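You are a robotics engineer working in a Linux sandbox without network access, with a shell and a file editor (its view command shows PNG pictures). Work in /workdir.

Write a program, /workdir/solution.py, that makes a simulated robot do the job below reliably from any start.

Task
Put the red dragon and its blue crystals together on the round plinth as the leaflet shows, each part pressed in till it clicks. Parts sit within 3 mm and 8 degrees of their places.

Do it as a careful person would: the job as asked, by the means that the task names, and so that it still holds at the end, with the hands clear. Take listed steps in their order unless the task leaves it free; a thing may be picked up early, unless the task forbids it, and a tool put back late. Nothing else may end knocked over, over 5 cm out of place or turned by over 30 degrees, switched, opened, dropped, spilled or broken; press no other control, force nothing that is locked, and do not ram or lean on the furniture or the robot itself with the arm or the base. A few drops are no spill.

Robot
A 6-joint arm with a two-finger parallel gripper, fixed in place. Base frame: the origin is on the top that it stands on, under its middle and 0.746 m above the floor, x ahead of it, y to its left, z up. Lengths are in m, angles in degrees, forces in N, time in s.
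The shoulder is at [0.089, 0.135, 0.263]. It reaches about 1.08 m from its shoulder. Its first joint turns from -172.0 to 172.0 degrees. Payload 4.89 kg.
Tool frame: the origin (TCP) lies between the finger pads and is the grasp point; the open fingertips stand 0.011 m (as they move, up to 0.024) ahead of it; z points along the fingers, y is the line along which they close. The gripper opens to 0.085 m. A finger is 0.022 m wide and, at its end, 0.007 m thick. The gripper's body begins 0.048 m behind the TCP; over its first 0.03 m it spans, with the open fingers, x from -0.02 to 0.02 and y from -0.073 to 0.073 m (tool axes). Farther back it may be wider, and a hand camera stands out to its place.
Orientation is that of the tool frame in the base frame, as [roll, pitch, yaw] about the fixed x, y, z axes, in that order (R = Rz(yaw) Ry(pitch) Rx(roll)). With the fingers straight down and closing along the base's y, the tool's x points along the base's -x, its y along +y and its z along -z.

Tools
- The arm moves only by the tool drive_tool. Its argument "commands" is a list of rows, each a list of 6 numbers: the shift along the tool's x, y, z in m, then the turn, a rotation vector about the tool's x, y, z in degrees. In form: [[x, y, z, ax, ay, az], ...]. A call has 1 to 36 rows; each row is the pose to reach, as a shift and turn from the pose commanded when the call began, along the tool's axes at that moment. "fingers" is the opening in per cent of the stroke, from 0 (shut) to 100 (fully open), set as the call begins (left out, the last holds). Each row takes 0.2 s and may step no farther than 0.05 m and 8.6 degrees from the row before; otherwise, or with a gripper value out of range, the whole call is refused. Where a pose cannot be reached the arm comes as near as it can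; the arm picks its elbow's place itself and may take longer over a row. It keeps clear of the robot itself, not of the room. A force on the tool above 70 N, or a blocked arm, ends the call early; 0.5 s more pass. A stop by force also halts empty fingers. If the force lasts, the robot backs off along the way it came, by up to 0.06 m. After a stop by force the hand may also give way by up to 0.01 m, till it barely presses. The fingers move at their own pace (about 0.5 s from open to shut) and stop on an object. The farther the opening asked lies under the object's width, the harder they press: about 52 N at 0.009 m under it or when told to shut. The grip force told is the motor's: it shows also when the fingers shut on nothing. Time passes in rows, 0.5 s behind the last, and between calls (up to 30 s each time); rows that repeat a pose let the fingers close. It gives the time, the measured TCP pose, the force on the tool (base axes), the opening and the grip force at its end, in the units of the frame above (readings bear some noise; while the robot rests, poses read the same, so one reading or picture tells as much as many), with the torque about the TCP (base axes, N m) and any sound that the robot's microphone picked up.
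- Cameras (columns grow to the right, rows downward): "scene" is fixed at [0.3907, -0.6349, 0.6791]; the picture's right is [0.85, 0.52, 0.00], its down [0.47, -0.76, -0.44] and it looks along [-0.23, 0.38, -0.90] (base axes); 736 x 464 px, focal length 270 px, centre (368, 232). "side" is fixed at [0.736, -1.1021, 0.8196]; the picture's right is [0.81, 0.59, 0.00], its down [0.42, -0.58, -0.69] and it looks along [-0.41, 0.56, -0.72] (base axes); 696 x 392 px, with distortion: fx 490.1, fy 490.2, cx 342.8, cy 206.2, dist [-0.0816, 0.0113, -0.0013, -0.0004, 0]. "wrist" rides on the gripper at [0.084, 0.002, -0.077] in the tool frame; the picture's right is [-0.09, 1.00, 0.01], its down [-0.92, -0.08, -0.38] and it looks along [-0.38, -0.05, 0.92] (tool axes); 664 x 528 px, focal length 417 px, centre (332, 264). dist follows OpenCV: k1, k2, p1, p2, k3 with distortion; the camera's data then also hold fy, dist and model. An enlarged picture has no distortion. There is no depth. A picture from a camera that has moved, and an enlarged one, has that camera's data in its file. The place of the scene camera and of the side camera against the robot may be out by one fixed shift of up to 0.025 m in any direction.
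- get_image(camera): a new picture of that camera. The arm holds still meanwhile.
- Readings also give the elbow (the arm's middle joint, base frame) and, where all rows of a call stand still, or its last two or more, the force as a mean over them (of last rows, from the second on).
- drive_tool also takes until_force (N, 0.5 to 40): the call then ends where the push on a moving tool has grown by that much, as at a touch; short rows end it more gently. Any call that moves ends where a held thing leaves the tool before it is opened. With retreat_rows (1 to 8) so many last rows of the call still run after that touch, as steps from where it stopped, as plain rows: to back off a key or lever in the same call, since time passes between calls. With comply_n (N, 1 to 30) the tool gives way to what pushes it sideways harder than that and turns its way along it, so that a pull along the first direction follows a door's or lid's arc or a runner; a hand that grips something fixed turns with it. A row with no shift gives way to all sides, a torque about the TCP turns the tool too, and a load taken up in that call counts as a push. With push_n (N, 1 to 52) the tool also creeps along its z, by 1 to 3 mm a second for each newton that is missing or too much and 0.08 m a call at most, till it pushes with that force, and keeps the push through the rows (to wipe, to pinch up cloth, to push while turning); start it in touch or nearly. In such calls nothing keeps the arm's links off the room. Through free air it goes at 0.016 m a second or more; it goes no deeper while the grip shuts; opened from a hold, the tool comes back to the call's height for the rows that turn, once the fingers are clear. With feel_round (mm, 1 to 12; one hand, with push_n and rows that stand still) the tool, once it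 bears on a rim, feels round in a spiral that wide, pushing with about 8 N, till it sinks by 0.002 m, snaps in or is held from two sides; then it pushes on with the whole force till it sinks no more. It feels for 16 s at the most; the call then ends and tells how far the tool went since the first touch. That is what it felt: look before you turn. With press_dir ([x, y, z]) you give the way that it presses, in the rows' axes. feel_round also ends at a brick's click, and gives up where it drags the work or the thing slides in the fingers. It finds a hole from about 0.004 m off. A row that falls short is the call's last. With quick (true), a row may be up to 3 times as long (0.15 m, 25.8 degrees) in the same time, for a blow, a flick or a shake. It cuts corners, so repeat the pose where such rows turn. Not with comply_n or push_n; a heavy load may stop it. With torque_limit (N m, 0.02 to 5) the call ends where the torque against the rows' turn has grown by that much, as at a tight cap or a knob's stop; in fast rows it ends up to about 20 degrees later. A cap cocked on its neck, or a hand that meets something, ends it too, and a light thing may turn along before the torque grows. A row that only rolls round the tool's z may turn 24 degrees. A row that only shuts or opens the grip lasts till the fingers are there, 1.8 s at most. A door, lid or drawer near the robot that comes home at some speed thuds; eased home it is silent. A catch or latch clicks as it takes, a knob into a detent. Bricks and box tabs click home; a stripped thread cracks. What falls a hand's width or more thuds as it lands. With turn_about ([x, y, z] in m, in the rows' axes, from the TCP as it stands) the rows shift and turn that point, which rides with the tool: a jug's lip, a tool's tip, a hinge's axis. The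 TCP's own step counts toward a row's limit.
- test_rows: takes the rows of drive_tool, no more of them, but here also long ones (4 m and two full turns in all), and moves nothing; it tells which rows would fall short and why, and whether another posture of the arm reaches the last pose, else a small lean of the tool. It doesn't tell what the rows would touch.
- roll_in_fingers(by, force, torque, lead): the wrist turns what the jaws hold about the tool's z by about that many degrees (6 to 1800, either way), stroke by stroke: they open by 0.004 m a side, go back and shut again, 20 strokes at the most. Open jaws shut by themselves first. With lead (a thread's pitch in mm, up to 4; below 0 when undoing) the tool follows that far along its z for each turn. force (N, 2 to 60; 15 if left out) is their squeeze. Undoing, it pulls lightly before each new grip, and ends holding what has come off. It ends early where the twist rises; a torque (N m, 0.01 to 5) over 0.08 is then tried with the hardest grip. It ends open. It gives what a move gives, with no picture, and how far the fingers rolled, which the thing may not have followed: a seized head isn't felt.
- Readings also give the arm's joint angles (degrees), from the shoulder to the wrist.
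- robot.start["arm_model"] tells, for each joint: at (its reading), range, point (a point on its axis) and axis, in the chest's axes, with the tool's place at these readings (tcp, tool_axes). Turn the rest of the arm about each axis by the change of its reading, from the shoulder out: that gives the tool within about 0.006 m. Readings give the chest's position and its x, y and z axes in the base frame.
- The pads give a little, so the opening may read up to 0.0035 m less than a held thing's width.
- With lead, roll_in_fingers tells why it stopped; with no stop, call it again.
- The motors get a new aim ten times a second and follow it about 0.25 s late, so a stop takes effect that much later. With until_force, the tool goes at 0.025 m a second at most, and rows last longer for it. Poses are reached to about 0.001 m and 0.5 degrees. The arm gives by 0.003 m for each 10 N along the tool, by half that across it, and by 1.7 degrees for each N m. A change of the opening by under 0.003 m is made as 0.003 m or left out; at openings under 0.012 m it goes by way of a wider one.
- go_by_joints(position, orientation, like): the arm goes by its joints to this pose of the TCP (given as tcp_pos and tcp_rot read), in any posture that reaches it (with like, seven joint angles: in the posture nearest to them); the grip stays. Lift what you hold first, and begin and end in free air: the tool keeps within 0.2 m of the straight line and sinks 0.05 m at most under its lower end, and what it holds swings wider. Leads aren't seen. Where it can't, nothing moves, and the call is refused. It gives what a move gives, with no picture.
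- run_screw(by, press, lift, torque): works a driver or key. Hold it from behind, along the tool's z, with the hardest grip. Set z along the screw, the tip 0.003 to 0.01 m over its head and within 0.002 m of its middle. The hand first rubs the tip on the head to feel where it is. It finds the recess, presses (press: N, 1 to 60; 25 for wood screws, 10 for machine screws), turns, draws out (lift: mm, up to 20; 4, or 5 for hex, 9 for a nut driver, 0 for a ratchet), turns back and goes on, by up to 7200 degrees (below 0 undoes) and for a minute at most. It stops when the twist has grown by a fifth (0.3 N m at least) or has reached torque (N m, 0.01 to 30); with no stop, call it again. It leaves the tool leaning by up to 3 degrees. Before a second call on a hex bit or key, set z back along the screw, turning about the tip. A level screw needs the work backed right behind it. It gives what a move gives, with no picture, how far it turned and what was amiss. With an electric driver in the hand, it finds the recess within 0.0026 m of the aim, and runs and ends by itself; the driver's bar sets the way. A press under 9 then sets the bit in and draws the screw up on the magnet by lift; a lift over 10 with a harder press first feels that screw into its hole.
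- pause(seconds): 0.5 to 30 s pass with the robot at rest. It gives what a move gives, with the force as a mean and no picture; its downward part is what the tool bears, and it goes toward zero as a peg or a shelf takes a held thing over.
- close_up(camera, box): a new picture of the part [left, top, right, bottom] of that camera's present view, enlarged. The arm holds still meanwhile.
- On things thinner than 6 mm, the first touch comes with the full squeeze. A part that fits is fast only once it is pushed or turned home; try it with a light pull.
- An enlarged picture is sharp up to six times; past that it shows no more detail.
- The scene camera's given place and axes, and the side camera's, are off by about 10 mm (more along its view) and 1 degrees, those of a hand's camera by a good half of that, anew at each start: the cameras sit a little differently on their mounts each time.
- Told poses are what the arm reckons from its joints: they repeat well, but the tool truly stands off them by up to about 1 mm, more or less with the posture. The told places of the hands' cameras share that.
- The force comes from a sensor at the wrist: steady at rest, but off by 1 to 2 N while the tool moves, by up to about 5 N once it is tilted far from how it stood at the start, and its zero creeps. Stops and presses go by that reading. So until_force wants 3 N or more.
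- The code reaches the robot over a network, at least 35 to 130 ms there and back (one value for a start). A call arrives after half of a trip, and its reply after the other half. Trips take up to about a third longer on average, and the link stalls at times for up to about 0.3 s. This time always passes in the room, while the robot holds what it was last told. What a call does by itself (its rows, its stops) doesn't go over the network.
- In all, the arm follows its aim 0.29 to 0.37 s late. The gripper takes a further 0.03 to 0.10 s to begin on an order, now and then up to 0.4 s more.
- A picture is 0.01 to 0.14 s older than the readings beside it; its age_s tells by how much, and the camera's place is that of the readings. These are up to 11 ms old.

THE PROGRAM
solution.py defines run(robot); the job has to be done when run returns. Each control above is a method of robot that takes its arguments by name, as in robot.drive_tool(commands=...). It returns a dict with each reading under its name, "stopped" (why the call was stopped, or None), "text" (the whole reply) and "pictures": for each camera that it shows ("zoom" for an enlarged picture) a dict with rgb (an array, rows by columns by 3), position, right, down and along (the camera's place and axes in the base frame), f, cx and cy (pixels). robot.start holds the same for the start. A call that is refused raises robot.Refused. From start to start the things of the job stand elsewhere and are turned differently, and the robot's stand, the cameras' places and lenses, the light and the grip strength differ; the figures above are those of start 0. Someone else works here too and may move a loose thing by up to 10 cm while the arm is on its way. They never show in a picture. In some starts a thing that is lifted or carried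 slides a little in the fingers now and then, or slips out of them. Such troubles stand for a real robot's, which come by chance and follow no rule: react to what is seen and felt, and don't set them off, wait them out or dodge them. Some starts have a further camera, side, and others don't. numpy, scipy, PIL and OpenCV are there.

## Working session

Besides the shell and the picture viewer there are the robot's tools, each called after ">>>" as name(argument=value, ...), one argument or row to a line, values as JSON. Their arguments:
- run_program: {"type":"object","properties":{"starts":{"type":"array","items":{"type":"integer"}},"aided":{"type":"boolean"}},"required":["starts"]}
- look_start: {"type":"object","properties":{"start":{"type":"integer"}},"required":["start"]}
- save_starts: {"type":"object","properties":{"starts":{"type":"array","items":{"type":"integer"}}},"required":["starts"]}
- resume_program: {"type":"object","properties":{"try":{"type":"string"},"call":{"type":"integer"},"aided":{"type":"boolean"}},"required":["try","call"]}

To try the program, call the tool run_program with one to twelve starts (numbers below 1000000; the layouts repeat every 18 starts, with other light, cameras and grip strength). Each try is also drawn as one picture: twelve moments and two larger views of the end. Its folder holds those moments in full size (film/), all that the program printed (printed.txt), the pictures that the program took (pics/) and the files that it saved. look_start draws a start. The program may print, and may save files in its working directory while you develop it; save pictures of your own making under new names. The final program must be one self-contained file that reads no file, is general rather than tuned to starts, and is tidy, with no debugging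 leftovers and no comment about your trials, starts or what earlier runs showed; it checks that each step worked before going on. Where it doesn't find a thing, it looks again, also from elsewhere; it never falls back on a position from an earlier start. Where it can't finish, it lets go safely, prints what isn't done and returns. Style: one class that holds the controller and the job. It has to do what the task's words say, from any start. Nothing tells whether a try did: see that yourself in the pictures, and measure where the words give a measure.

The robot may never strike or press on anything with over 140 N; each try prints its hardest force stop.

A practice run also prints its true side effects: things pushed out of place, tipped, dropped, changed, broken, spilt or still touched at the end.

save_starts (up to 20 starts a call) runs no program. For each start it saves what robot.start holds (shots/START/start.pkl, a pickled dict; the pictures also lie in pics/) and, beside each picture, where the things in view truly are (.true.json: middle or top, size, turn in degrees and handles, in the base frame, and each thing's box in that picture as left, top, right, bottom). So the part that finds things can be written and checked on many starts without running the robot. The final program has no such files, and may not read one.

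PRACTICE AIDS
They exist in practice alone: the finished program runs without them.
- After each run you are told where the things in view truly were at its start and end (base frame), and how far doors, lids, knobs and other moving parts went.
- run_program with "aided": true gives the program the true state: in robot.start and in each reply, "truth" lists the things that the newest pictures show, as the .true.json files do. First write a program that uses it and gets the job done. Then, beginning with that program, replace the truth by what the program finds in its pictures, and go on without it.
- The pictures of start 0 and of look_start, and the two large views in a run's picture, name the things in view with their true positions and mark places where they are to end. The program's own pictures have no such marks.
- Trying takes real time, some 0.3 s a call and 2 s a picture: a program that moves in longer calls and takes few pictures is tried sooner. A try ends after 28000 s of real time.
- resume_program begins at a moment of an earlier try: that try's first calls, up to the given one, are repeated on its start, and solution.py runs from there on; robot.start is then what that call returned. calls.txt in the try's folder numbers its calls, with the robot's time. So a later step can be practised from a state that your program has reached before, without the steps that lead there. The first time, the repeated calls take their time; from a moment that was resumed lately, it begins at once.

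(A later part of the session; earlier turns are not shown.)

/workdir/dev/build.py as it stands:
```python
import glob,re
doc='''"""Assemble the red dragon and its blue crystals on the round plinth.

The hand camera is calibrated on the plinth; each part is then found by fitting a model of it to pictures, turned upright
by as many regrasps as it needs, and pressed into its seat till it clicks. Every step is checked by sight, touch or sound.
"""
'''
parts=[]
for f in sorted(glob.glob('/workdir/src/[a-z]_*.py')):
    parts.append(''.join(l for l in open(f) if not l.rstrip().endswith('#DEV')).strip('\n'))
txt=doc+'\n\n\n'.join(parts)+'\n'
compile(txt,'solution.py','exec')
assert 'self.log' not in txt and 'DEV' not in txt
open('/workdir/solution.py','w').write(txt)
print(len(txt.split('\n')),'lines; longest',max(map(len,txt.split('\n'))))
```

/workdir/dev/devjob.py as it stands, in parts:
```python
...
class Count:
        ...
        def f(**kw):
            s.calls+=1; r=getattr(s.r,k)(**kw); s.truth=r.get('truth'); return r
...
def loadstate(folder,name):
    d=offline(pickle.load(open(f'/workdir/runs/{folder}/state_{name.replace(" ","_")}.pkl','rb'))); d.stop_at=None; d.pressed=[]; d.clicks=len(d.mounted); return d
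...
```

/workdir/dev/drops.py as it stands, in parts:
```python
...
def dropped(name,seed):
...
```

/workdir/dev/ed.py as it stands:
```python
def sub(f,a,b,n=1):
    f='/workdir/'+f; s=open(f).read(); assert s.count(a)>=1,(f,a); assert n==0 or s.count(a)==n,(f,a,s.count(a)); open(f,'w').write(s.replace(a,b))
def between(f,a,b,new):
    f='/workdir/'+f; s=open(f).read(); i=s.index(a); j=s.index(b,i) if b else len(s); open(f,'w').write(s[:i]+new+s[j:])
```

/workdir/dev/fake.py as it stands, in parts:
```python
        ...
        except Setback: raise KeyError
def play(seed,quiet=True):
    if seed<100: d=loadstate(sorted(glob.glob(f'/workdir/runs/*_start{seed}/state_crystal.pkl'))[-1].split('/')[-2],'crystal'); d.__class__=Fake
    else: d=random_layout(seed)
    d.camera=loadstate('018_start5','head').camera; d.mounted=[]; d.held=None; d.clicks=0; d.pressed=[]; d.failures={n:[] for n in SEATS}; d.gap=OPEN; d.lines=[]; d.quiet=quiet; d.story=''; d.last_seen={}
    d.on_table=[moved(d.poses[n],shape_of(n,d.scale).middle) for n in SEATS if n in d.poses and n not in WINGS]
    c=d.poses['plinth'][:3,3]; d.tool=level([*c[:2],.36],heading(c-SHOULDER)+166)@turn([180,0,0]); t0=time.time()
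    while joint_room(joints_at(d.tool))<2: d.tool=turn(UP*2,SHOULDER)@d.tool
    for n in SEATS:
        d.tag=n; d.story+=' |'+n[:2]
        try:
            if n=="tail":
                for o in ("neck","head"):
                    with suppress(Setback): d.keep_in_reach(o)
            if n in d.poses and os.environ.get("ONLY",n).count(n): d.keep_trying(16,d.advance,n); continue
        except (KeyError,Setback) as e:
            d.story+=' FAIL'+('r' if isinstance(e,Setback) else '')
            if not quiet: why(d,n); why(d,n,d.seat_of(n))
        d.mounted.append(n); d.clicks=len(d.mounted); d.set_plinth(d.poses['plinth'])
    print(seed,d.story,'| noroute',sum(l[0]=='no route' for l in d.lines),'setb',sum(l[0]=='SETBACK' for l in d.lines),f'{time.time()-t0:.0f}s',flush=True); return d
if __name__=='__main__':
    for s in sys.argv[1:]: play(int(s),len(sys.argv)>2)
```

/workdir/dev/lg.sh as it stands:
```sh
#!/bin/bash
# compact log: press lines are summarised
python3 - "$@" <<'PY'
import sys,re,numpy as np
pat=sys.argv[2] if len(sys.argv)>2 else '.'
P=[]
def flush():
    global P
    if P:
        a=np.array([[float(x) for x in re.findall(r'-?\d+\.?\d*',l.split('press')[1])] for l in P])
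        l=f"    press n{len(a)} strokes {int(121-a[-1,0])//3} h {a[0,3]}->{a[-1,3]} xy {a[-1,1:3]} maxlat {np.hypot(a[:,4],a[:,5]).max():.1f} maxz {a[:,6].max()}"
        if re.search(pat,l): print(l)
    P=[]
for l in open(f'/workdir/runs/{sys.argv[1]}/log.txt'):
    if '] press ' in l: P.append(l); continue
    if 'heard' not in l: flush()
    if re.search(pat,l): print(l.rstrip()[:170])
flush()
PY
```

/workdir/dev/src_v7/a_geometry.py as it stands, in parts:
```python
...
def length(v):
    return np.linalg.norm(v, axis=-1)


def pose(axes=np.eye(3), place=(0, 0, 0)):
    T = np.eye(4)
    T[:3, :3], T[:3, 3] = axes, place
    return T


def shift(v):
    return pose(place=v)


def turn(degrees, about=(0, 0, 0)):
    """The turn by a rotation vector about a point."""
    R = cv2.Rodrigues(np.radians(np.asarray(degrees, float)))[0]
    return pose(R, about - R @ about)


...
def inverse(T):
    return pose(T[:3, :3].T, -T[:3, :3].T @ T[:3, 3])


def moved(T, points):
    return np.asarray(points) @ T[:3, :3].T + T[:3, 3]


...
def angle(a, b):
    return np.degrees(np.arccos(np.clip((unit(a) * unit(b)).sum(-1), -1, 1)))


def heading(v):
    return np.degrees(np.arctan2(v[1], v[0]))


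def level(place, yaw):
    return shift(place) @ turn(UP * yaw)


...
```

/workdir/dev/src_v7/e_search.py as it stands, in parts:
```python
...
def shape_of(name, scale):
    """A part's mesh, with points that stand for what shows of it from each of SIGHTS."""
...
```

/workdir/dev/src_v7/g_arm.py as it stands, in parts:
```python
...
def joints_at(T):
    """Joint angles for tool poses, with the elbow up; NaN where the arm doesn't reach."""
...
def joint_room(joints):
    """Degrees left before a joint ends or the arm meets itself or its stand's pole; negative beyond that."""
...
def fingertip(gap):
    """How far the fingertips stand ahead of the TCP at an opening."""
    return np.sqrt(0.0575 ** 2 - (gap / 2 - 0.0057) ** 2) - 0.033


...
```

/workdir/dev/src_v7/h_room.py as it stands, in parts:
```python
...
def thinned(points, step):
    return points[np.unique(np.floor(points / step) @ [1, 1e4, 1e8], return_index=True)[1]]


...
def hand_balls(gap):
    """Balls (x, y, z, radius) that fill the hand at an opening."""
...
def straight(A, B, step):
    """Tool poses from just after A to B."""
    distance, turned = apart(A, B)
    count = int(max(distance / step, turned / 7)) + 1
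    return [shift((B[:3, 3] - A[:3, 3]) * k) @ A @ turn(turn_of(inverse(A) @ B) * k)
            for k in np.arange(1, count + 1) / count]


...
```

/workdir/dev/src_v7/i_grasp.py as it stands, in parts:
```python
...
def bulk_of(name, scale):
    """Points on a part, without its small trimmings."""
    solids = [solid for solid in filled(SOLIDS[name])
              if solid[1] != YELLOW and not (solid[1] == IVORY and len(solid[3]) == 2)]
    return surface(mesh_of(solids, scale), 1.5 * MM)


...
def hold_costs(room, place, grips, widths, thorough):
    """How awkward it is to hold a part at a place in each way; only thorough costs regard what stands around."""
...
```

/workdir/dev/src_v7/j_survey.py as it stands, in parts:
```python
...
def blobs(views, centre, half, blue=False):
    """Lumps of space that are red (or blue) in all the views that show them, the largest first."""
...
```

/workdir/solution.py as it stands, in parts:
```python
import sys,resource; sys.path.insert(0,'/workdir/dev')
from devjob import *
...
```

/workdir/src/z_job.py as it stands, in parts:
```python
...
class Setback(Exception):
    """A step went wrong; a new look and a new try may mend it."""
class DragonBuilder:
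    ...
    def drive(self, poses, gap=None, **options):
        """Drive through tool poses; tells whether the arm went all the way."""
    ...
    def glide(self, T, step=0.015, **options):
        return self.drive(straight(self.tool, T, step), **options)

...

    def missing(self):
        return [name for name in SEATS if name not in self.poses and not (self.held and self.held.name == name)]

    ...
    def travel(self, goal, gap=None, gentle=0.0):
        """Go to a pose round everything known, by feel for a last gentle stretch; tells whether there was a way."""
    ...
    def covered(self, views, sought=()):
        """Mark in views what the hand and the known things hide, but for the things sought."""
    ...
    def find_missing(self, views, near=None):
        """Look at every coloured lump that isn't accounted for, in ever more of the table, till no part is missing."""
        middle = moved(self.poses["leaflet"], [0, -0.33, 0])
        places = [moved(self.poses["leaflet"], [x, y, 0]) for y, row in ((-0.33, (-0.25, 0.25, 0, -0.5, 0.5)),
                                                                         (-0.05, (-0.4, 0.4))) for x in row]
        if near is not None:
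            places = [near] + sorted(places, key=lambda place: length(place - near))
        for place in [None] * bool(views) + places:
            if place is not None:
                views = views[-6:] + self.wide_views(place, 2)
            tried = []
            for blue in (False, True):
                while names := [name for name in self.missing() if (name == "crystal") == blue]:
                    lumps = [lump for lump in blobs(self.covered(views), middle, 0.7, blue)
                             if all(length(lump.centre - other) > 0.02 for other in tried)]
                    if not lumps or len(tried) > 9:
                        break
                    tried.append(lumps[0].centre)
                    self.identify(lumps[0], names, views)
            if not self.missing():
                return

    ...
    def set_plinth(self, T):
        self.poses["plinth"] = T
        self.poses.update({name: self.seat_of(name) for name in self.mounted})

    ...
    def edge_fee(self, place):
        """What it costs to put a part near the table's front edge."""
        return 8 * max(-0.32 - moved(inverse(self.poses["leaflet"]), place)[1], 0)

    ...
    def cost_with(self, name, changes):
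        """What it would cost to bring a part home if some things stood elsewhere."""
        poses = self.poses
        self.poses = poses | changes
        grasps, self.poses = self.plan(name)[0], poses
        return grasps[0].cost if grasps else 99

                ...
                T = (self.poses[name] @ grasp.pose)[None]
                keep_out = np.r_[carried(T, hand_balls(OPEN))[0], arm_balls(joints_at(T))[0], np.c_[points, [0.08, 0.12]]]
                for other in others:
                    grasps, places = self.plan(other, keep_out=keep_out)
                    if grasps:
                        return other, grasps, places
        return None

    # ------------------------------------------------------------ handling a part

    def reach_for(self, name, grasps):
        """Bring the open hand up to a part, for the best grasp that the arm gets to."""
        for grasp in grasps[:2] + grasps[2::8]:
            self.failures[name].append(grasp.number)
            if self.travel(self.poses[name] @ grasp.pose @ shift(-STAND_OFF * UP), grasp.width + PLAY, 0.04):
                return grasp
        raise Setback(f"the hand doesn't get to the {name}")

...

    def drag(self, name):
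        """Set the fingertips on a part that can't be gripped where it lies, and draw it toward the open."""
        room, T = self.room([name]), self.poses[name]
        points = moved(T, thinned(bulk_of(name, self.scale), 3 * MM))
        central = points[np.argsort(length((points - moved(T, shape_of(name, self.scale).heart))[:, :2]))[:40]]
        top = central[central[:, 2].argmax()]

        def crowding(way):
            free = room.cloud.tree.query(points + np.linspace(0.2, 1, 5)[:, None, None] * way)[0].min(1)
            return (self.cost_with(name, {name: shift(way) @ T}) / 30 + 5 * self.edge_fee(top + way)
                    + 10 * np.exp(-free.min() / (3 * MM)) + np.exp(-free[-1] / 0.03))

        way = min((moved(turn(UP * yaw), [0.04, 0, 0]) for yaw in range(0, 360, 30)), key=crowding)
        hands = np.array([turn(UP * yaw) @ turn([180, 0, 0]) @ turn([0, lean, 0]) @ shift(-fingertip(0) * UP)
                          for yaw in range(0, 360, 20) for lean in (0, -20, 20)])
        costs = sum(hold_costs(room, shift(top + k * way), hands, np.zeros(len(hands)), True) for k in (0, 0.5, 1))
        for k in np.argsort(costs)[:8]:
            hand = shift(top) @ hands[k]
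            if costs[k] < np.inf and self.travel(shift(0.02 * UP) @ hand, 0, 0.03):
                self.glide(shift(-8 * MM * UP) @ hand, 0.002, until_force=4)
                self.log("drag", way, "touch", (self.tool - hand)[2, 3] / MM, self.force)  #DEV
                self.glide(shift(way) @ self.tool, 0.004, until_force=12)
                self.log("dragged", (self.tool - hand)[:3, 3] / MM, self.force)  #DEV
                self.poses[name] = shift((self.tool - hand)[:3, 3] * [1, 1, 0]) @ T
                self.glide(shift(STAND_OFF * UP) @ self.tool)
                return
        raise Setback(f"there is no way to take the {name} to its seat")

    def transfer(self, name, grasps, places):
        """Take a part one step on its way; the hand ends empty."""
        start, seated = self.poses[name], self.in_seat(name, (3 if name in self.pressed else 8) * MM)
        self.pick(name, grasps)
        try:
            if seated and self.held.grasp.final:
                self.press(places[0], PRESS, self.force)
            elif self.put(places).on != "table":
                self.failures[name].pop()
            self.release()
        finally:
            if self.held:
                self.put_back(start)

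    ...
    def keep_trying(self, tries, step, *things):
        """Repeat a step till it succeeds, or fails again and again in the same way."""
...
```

```bash
cd /workdir && dev/lg.sh 045_start124 | grep -v "plan right\|plinth check" | head -150
```

```text
[713s p77] TRUE dragon wing [ 0.113 -0.299 0.059] -> [ 0.184 -0.825 -0.007] 69.0 90
[720s p80] locate right wing 0.78 [0.001 0.228] up [0.17 0.99 0.01]
[738s p80] drag [-0. -0.04 0. ] touch 0.98 [0.2 0.2 2.1]
[742s p80] dragged [ 0.822 -39.771 1.079] [0.3 0.9 0.5]
[754s p83] locate right wing 0.22 [ 0.039 26.114] up [ 0.12 0.91 -0.39]
[774s p87] try right wing 0.83 [ 0.198 -0.796 0.004] 193 0.05 0.04
[782s p89] locate right wing 0.76 [0. 0.383] up [0.17 0.99 0.01]
[800s p89] drag [-0. -0.04 0. ] touch 1.15 [0.9 0.7 1.2]
[804s p89] dragged [ -0.574 -39.745 2.146] [0.2 0.8 0.5]
[817s p92] locate right wing 0.27 [ 0.04 28.12] up [-0.29 0.94 -0.16]
[836s p96] try right wing 0.83 [ 0.198 -0.797 0.005] 191 0.05 0.04
[844s p98] locate right wing 0.77 [0. 0.449] up [0.17 0.99 0.01]
[862s p98] drag [-0. -0.04 0. ] touch 0.72 [1. 0.4 1.4]
[865s p98] dragged [ -0.538 -39.657 1.024] [-0.2 1.1 0.2]
[870s p98] TRUE dragon wing [ 0.184 -0.825 -0.007] -> [ 0.183 -0.829 -0.007] 69.0 90
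[880s p101] locate right wing 0.75 [0.038 0.584] up [ 0.16 0.99 -0. ]
[903s p101] drag [-0. -0.04 0. ] touch 0.61 [0.9 0.4 1.6]
[906s p101] dragged [ -0.16 -39.426 0.414] [0.3 0.8 0.2]
[920s p104] locate right wing 0.24 [ 0.11 118.2 ] up [-0.19 -0.36 0.91]
[940s p108] try right wing 0.82 [ 0.197 -0.8 0.004] 201 0.05 0.03
[950s p110] locate right wing 0.76 [0. 0.108] up [0.17 0.99 0. ]
[971s p110] drag [-0. -0.04 0. ] touch 1.06 [0.2 0.5 1.8]
[974s p110] dragged [ -0.154 -40.114 1.464] [ 0.2 0.4 -0.1]
[987s p113] locate right wing 0.42 [0.042 5.981] up [ 0.08 1. -0.05]
[1006s p117] try right wing 0.81 [ 0.198 -0.801 0.004] 213 0.05 0.04
[1016s p119] locate right wing 0.77 [0. 0.294] up [0.17 0.99 0. ]
[1038s p119] drag [-0. -0.04 0. ] touch 0.73 [0.3 0.9 1.6]
[1041s p119] dragged [ -0.052 -40.9 0.935] [0.2 1.5 0.4]
[1054s p122] locate right wing 0.31 [ 0.041 23.328] up [ 0.36 0.87 -0.32]
[1073s p126] try right wing 0.81 [ 0.199 -0.8 0.005] 200 0.05 0.04
[1083s p128] locate right wing 0.77 [0. 0.359] up [0.17 0.99 0. ]
[1103s p128] drag [-0. -0.04 0. ] touch 0.79 [-0.1 0.3 1.1]
[1106s p128] dragged [ 0.724 -40.326 1.087] [0.6 0.8 0.7]
[1117s p131] locate right wing 0.25 [ 0.111 139.638] up [-0.52 -0.68 0.51]
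[1136s p135] try right wing 0.81 [ 0.196 -0.801 0.003] 197 0.05 0.03
[1146s p137] locate right wing 0.77 [0.001 0.148] up [0.17 0.99 0. ]
[1167s p137] drag [-0. -0.04 0. ] touch 0.83 [0. 0.2 1.6]
[1170s p137] dragged [ -0.15 -39.939 1.131] [0.5 0.4 0.2]
[1183s p140] locate right wing 0.3 [ 0.046 26.651] up [ 0.12 0.89 -0.44]
[1202s p144] try right wing 0.81 [ 0.197 -0.799 0.004] 192 0.05 0.03
[1212s p146] locate right wing 0.76 [0. 0.256] up [0.17 0.99 0. ]
[1233s p146] drag [-0. -0.04 0. ] touch 0.86 [0.1 0.1 1.7]
[1236s p146] dragged [ 0.197 -39.874 0.657] [0. 0.7 0. ]
[1250s p149] locate right wing 0.47 [0.04 5.117] up [ 0.13 0.99 -0.08]
[1268s p153] try right wing 0.81 [ 0.197 -0.802 0.004] 202 0.05 0.04
[1280s p155] locate right wing 0.77 [0.001 0.052] up [0.17 0.99 0. ]
[1301s p155] drag [-0. -0.04 0. ] touch 1.66 [0.3 0.1 1.2]
[1304s p155] dragged [ -0.051 -39.931 1.759] [0.2 0.7 1. ]
[1317s p158] locate right wing 0.24 [ 0.044 26.606] up [ 0.02 0.9 -0.43]
[1336s p162] try right wing 0.81 [ 0.197 -0.801 0.004] 202 0.05 0.04
[1346s p164] locate right wing 0.77 [0. 0.179] up [0.16 0.99 0. ]
[1368s p164] drag [-0. -0.04 0. ] touch 1.37 [-0.1 0.6 1.8]
[1371s p164] dragged [ -0.344 -39.892 1.267] [0.1 0.9 0.2]
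[1382s p167] locate right wing 0.42 [0.04 4.29] up [ 0.15 0.99 -0.07]
[1401s p171] try right wing 0.8 [ 0.193 -0.806 0.005] 222 0.06 0.04
[1409s p173] locate right wing 0.78 [0. 0.205] up [0.17 0.99 0.01]
[1430s p173] drag [-0. -0.04 0. ] touch 0.74 [ 0.6 -0.4 1.6]
[1433s p173] dragged [ -0.339 -39.711 0.64 ] [0. 1.4 0.2]
[1446s p176] locate right wing 0.26 [ 0.038 17.114] up [ 0.23 0.94 -0.25]
[1465s p180] try right wing 0.81 [ 0.197 -0.803 0.004] 205 0.05 0.03
[1475s p182] locate right wing 0.77 [0.001 0.12 ] up [0.16 0.99 0. ]
[1495s p182] drag [-0. -0.04 0. ] touch 1.41 [0.2 0.3 1.4]
[1498s p182] dragged [ 1.118 -40.022 1.511] [0.1 0.8 0. ]
[1512s p185] locate right wing 0.33 [ 0.04 12.618] up [-0.01 0.99 -0.12]
[1532s p189] try right wing 0.83 [ 0.197 -0.802 0.004] 187 0.05 0.03
[1542s p191] locate right wing 0.77 [0. 0.156] up [0.17 0.99 0. ]
[1562s p191] drag [-0. -0.04 0. ] touch 0.87 [0.3 0.3 0.9]
[1565s p191] dragged [ -0.121 -40.373 0.967] [ 0.4 0.9 -0.2]
[1570s p191] TRUE dragon wing [ 0.113 -0.299 0.059] -> [ 0.183 -0.833 -0.007] 69.0 90
[1578s p194] locate right wing 0.33 [ 0.041 20.576] up [-0.08 0.96 -0.26]
[1597s p198] try right wing 0.81 [ 0.197 -0.802 0.003] 187 0.05 0.03
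[1607s p200] locate right wing 0.75 [0.001 0.228] up [0.17 0.99 0. ]
[1614s p200] grasp 3 z [ 0. -0.87 -0.5 ] tilt 31.0
[1614s p201] pregrasp 0.74 [-0.1 -0.3 -0.1]
[1618s p201] gripped 7.2 7.32 [ 0.1 -0.4 2. ]
[1620s p202] in hand 0.58 [-0.3 0.1 0.4] [-0.5 -0.5 -0.4] gap 7.2
[1630s p202] carried to table 14.81 up [0.15 0.91 0.39] tilt 11.0
[1631s p203] in hand 0.83 [ 0.3 -0.5 -0.1] [2.6 0.4 1.4] gap 7.2
    press n5 strokes 0 h -0.2->0.5 xy [ 0.4 -0.8] maxlat 3.0 maxz 1.1
[1646s p203] TRUE dragon wing [ 0.183 -0.833 -0.007] -> [ 0.233 -0.687 0.01 ] 6.0 67
[1654s p206] locate right wing 0.78 [0.001 2.18 ] up [0.16 0.9 0.4 ]
[1665s p206] grasp 11 z [-0.73 -0.47 -0.5 ] tilt 42.0
[1665s p207] pregrasp 0.82 [-0.3 -0.2 0.5]
[1669s p207] gripped 13.2 12.69 [0.9 1.2 4.8]
[1671s p208] in hand 0.81 [ 0.5 0.9 -0. ] [-0.5 -0.9 3.5] gap 12.8
[1682s p208] carried to plinth 5.15 up [ 0. -0. 1.] tilt 61.0
[1683s p209] in hand 0.82 [0.1 0.5 0.1] [ 0.1 -0.5 0.3] gap 12.8
[1683s p209] aim 0.9 [-0. -0.2 -0. ] -0.0
    press n11 strokes 0 h 7.8->0.6 xy [-0.9 -0.5] maxlat 0.9 maxz 9.6
[1700s p210] in hand 0.84 [1.5 0. 0.3] [-0. -1.9 0.4] gap 12.8
[1700s p210] in hole [ 0.5 -0.4 1.2] [-0.2 -1.9 0.5]
Traceback (most recent call last):
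  File "solution.py", line 7, in run
    d.keep_trying(16,d.advance,'right wing'); print('done')
    ~~~~~~~~~~~~~^^^^^^^^^^^^^^^^^^^^^^^^^^^
  File "/workdir/src/z_job.py", line 815, in keep_trying
    raise Setback(troubles[-1])
core.Setback: a part didn't click home
```

```bash
cd /workdir/dev && cat > /tmp/e4.py <<'EOF'
import sys; sys.path.insert(0,'/workdir/dev')
from ed import *
sub('src/z_job.py','''                self.glide(shift(way) @ self.tool, 0.004, until_force=12)
''','''                self.drive([self.tool] * 5 + straight(self.tool, shift(way) @ self.tool, 0.003), push_n=6)
''')
sub('solution.py','keep_trying(16','keep_trying(5')
EOF
python3 /tmp/e4.py
```

```text
(no output)
```

>>> resume_program(
  try="044_start124",
  call=456,
  aided=true,
)

```text
start 124: the program ran to its end; ended at 928 s after 145 calls; force stops 0; side effects: none; picture: runs/046_start124/film.png
truly, at the start (base frame, m): dragon plinth middle [0.149, -0.526, 0.004], turned -124.0 degrees; crystal cluster middle [0.315, -0.499, 0.001], turned 166.0 degrees; dragon body middle [0.044, -0.772, 0.016], turned 180.0 degrees; dragon tail middle [0.24, -0.67, 0.012], turned -69.0 degrees; dragon wing middle [0.152, -0.781, 0.059], turned 95.0 degrees; dragon wing middle [0.113, -0.299, 0.059], turned 95.0 degrees; dragon neck middle [0.283, -0.398, 0.001], turned 18.0 degrees; dragon head middle [0.372, -0.528, 0.0], turned 169.0 degrees; leaflet middle [-0.142, -0.49, 0.131], turned 94.0 degrees
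truly, at the end (base frame, m): dragon plinth middle [0.149, -0.526, 0.004], turned -124.0 degrees; crystal cluster middle [0.086, -0.528, 0.035], turned 146.0 degrees; dragon body middle [0.156, -0.531, 0.047], turned -124.0 degrees; dragon tail middle [0.198, -0.58, 0.102], turned -128.0 degrees; dragon wing middle [0.192, -0.477, 0.126], turned -124.0 degrees; dragon wing middle [0.113, -0.299, 0.059], turned 95.0 degrees; dragon neck middle [0.283, -0.398, 0.001], turned 18.0 degrees; dragon head middle [0.372, -0.528, 0.0], turned 170.0 degrees; leaflet middle [-0.142, -0.49, 0.131], turned 94.0 degrees
done | setbacks 0
```

```bash
cd /workdir && dev/lg.sh 046_start124 | grep -v "plan right\|plinth check" | head -60
```

```text
[714s p77] TRUE dragon wing [ 0.113 -0.299 0.059] -> [ 0.184 -0.825 -0.007] 69.0 90
[723s p80] locate right wing 0.76 [0.001 0.212] up [0.17 0.99 0.01]
[741s p80] drag [-0. -0.04 0. ] touch 0.92 [0.2 0.1 1.6]
[746s p80] dragged [ -0.288 -40.063 0.721] [-0.1 3. 7.3]
[750s p80] TRUE dragon wing [ 0.184 -0.825 -0.007] -> [ 0.183 -0.864 -0.007] 69.0 90
[759s p83] locate right wing 0.76 [0.001 0.145] up [0.17 0.99 0. ]
[765s p83] grasp 2 z [ 0. -0.97 -0.26] tilt 18.0
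[765s p84] pregrasp 0.69 [ 0. -0.1 -0.1]
[769s p84] gripped 16.0 15.62 [0.8 0.7 1.9]
[771s p85] in hand 0.83 [ 0.3 0.2 -0. ] [-0.4 -0. 0.1] gap 16.0
[780s p85] carried to table 15.77 up [0.15 0.91 0.39] tilt 12.0
[782s p86] in hand 0.79 [-0.2 -0. -0.2] [0.2 0.3 0.1] gap 16.0
    press n5 strokes 0 h 0.2->0.2 xy [0.3 0.1] maxlat 2.5 maxz 1.0
[797s p86] TRUE dragon wing [ 0.113 -0.299 0.059] -> [ 0.288 -0.685 0.011] 9.0 67
[806s p89] locate right wing 0.73 [0.001 0.564] up [0.15 0.9 0.4 ]
[814s p89] grasp 11 z [-0.58 -0.41 -0.7 ] tilt 43.0
[814s p90] pregrasp 0.92 [-0.4 -0.1 0.2]
[818s p90] gripped 14.4 12.69 [0.4 2.9 6.4]
[820s p91] in hand 0.92 [-0.2 -0.1 0. ] [-1.8 -0.8 7.1] gap 12.8
[832s p91] carried to plinth 4.44 up [ 0. -0. 1.] tilt 45.0
[834s p92] in hand 0.9 [-0.5 0.6 0.6] [ 1.1 -1.5 -2.2] gap 12.8
[834s p92] aim 0.77 [-0.2 -0.1 -0. ] 0.02
    press n29 strokes 13 h 11.6->2.1 xy [0.4 1.2] maxlat 2.5 maxz 10.4
[872s p93] in hand 0.91 [ 1. -0.4 0.2] [-0. -2.2 -3.3] gap 12.4
[872s p93] in hole [1.4 0.8 2.4] [-0.2 -2.2 -2.2]
[879s p93] TRUE dragon wing [ 0.288 -0.685 0.011] -> [ 0.193 -0.476 0.125] -124.0 3
[887s p96] locate right wing 0.76 [0.002 4.103] up [ 0.06 -0.02 1. ]
[887s p96] plinth after 0.72 [-0.2 -0.1 -0.1]
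[887s p96] SEATED right wing 3 [0.3 0.2 0.2] [-1.3 -3.2 1.9]
[898s p96] grasp 0 z [ 0.26 0. -0.97] tilt 18.0
[898s p97] pregrasp 0.94 [-0.4 -0.1 0.4]
[903s p97] gripped 13.2 12.69 [-0.3 0.1 1.2]
[910s p97] heard: snap [-7.5, -1.4, 24.9]
    press n9 strokes 0 h 0.6->-1.0 xy [ 2.  -0.6] maxlat 7.4 maxz 23.7
[928s p99] locate right wing 0.77 [0.002 3.476] up [ 0.01 -0.01 1. ]
[928s p99] plinth after 0.75 [ 0. 0.1 -0. ]
[928s p99] SEATED right wing 4 [ 0.4 0.2 -1.3] [-0.4 -0.6 2. ]
done
```

```bash
cd /workdir/dev && cat > /tmp/d.sh <<'EOF'
cd /workdir/dev
(for s in 4 14 16 23 24 27; do python3 drops.py left_wing $s $((s+1)) | head -1; done > /tmp/a.txt 2>&1 &
(for s in 32 35 36; do python3 drops.py left_wing $s $((s+1)) | head -1; done; for s in 0 8; do python3 drops.py right_wing $s $((s+1)) | head -1; done; python3 drops.py crystal 22 23 | head -1) > /tmp/b.txt 2>&1; wait); cat /tmp/a.txt /tmp/b.txt
EOF
bash /tmp/d.sh 2>&1 | grep -v Broken; python3 - <<'EOF'
from drops import *
for s in (4,14,16,23,24,27,32,35,36):
    d=dropped('left wing',s); print(s,moved(d.poses['left wing'],shape_of('left wing',d.scale).heart).round(3),d.poses['left wing'][:3,3].round(3),d.poses['left rack'][:3,3].round(3),d.poses['plinth'][:3,3].round(3))
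EOF
```

```text
left wing 4 [-0.2  1.  -0. ]  D FAIL 4s
left wing 14 [ 0.1 -1.  -0. ]  D D D h2(2)T h12R h0P 49s
left wing 16 [ 0.1 -1.  -0. ]  D FAIL 4s
left wing 23 [-0.2  1.  -0. ]  D D h2(2)T h8R h0P 33s
Exception ignored on flushing sys.stdout:
left wing 24 [-0.2  1.  -0. ]  D h2(2)T h8R h0P 28s
Exception ignored on flushing sys.stdout:
left wing 27 [-0.2  1.  -0. ]  D FAIL 13s
left wing 32 [-0.2  1.  -0. ]  D D D D D D D D D D D D D D D D FAILr 128s
left wing 35 [ 0.1 -1.  -0. ]  D FAIL 9s
Exception ignored on flushing sys.stdout:
left wing 36 [ 0.1 -1.  -0. ]  D h2(5)T h12R h0P 15s
right wing 0 [ 0.2  1.  -0. ]  D h2(2)T h11R h0P 15s
right wing 8 [-0.1 -1.  -0. ]  D h2(5)T h7P h0p 13s
crystal 22 [ 0. -1.  0.]  D FAIL 14s
4 [-0.055 -0.452  0.003] [-0.085 -0.396  0.005] [ 0.059 -0.399 -0.004] [ 0.05  -0.567 -0.003]
14 [ 0.044 -0.465  0.003] [ 0.013 -0.521  0.006] [ 0.122 -0.379 -0.004] [ 0.207 -0.551 -0.004]
16 [ 0.106 -0.262 -0.003] [ 0.051 -0.231 -0.   ] [ 0.118 -0.351 -0.01 ] [ 0.148 -0.527 -0.01 ]
23 [ 0.132 -0.444  0.001] [ 0.111 -0.504  0.003] [ 0.177 -0.367 -0.005] [ 0.196 -0.56  -0.005]
24 [0.579 0.006 0.005] [0.589 0.069 0.007] [ 0.394  0.075 -0.001] [ 0.552  0.163 -0.001]
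27 [ 0.025 -0.322  0.   ] [ 0.056 -0.266  0.002] [ 0.125 -0.35  -0.006] [ 0.204 -0.533 -0.006]
32 [ 0.086 -0.449  0.002] [ 0.07  -0.388  0.005] [ 0.122 -0.379 -0.004] [ 0.207 -0.551 -0.004]
35 [-0.007 -0.363  0.002] [-0.054 -0.406  0.005] [ 0.107 -0.394 -0.005] [ 0.233 -0.648 -0.005]
36 [ 0.095 -0.386  0.   ] [ 0.131 -0.438  0.003] [ 0.173 -0.375 -0.006] [ 0.149 -0.537 -0.006]
```

```bash
cd /workdir/dev && cat > /tmp/e5.py <<'EOF'
import sys; sys.path.insert(0,'/workdir/dev')
from ed import *
between('src/z_job.py','    def drag(self, name):','    def transfer(self, name, grasps, places):','''    def drag(self, name):
        """Set the shut fingertips on a lying part that can't be gripped where it is, and draw it into the open."""
        T = self.poses[name]
        for hand, way in islice(self.plan_drags(name), 12 if T[2, 2] < 0.95 else 0):
            if self.travel(shift(0.02 * UP) @ hand, 0, 0.03):
                self.glide(shift(-8 * MM * UP) @ hand, 0.002, until_force=4)
                self.log("drag", way, "touch", (self.tool - hand)[2, 3] / MM, self.force, "tilt", angle(self.tool[:3, 2], -UP).round())  #DEV
                self.drive([self.tool] * 5 + straight(self.tool, shift(way) @ self.tool, length(way) / 14),
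                           push_n=6, press_dir=(-self.tool[2, :3]).tolist())
                self.log("dragged", (self.tool - hand)[:3, 3] / MM, self.force)  #DEV
                self.poses[name] = shift((self.tool - hand)[:3, 3] * [1, 1, 0]) @ T
                self.glide(shift(0.02 * UP) @ self.tool)
                return
        raise Setback(f"there is no way to take the {name} to its seat")

''')
sub('src/z_job.py','''    # ------------------------------------------------------------ handling a part
''','''    def plan_drags(self, name):
        """Tool poses that bear on a part near its middle, each with a way to draw it, the most promising first."""
        room, T = self.room([name]), self.poses[name]
        points = moved(T, thinned(bulk_of(name, self.scale), 3 * MM))
        central = points[np.argsort(length((points - moved(T, shape_of(name, self.scale).heart))[:, :2]))[:40]]
        top = central[central[:, 2].argmax()]
        hands = np.array([turn(UP * yaw) @ turn([180, 0, 0]) @ turn([*lean, 0]) @ shift(-fingertip(0) * UP)
                          for yaw in range(0, 360, 30) for lean in product((0, -25, 25), (0, -20, 20, -40, 40))])
        hands[:, :3, 3] -= [moved(hand, min(hand_balls(0)[:, :3], key=lambda ball: hand[2, :3] @ ball)) for hand in hands]
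        options = []
        for far, yaw in product((0.035, 0.09), range(0, 360, 30)):
            way = moved(turn(UP * yaw), [far, 0, 0])
            costs = np.max([hold_costs(room, shift(top + 3 * MM * UP + k * way), hands, np.zeros(len(hands)), True)
                            for k in (0, 0.5, 1)], 0)
            free = room.cloud.tree.query(points + np.linspace(0.1, 1, 10)[:, None, None] * way)[0].min(1)
            if costs.min() < np.inf and free.min() > min(0.9 * free[0], 3 * MM) and free[-1] > 2 * MM:
                costs += (self.cost_with(name, {name: shift(way) @ T}) / 5 + 20 * self.edge_fee(top + way)
                          + 3 * np.exp(-free[-1] / 0.03) + 30 * far * self.rng.random())
                options += [(costs[k], shift(top) @ hands[k], way) for k in np.argsort(costs)[:3] if costs[k] < np.inf]
        return [option[1:] for option in sorted(options, key=lambda option: option[0])]

    # ------------------------------------------------------------ handling a part
''')
sub('src/z_job.py','islice(self.plan_drags(name), 12 if T[2, 2] < 0.95 else 0):','self.plan_drags(name)[:12] if T[2, 2] < 0.95 else ():')
EOF
python3 /tmp/e5.py; bash /tmp/d.sh 2>&1 | grep -v "Broken\|Exception ign"
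```

```text
left wing 4 [-0.2  1.  -0. ]  D D D D D D D D D D D D D D D D FAILr 80s
left wing 14 [ 0.1 -1.  -0. ]  D D h2(2)T h12R h0P 22s
left wing 16 [ 0.1 -1.  -0. ]  D D D D D D D D D D D D h2(5)T h12R h0P 55s
left wing 23 [-0.2  1.  -0. ]  D h3(2)T h7(3)R h0P 19s
left wing 24 [-0.2  1.  -0. ]  D h2(2)T h8R h0P 42s
left wing 27 [-0.2  1.  -0. ]  D h3(2)T h2(2)T h8R h0P 15s
left wing 32 [-0.2  1.  -0. ]  D D D D D D D D D D D D D D D D FAILr 81s
left wing 35 [ 0.1 -1.  -0. ]  D D h2T h2(5)T h2(5)T h12R h0P 29s
left wing 36 [ 0.1 -1.  -0. ]  D h2(5)T h12R h0P 14s
right wing 0 [ 0.2  1.  -0. ]  D h2(2)T h11R h0P 18s
right wing 8 [-0.1 -1.  -0. ]  D h2(5)T h7P h0p 19s
crystal 22 [ 0. -1.  0.]  D FAIL 2s
```

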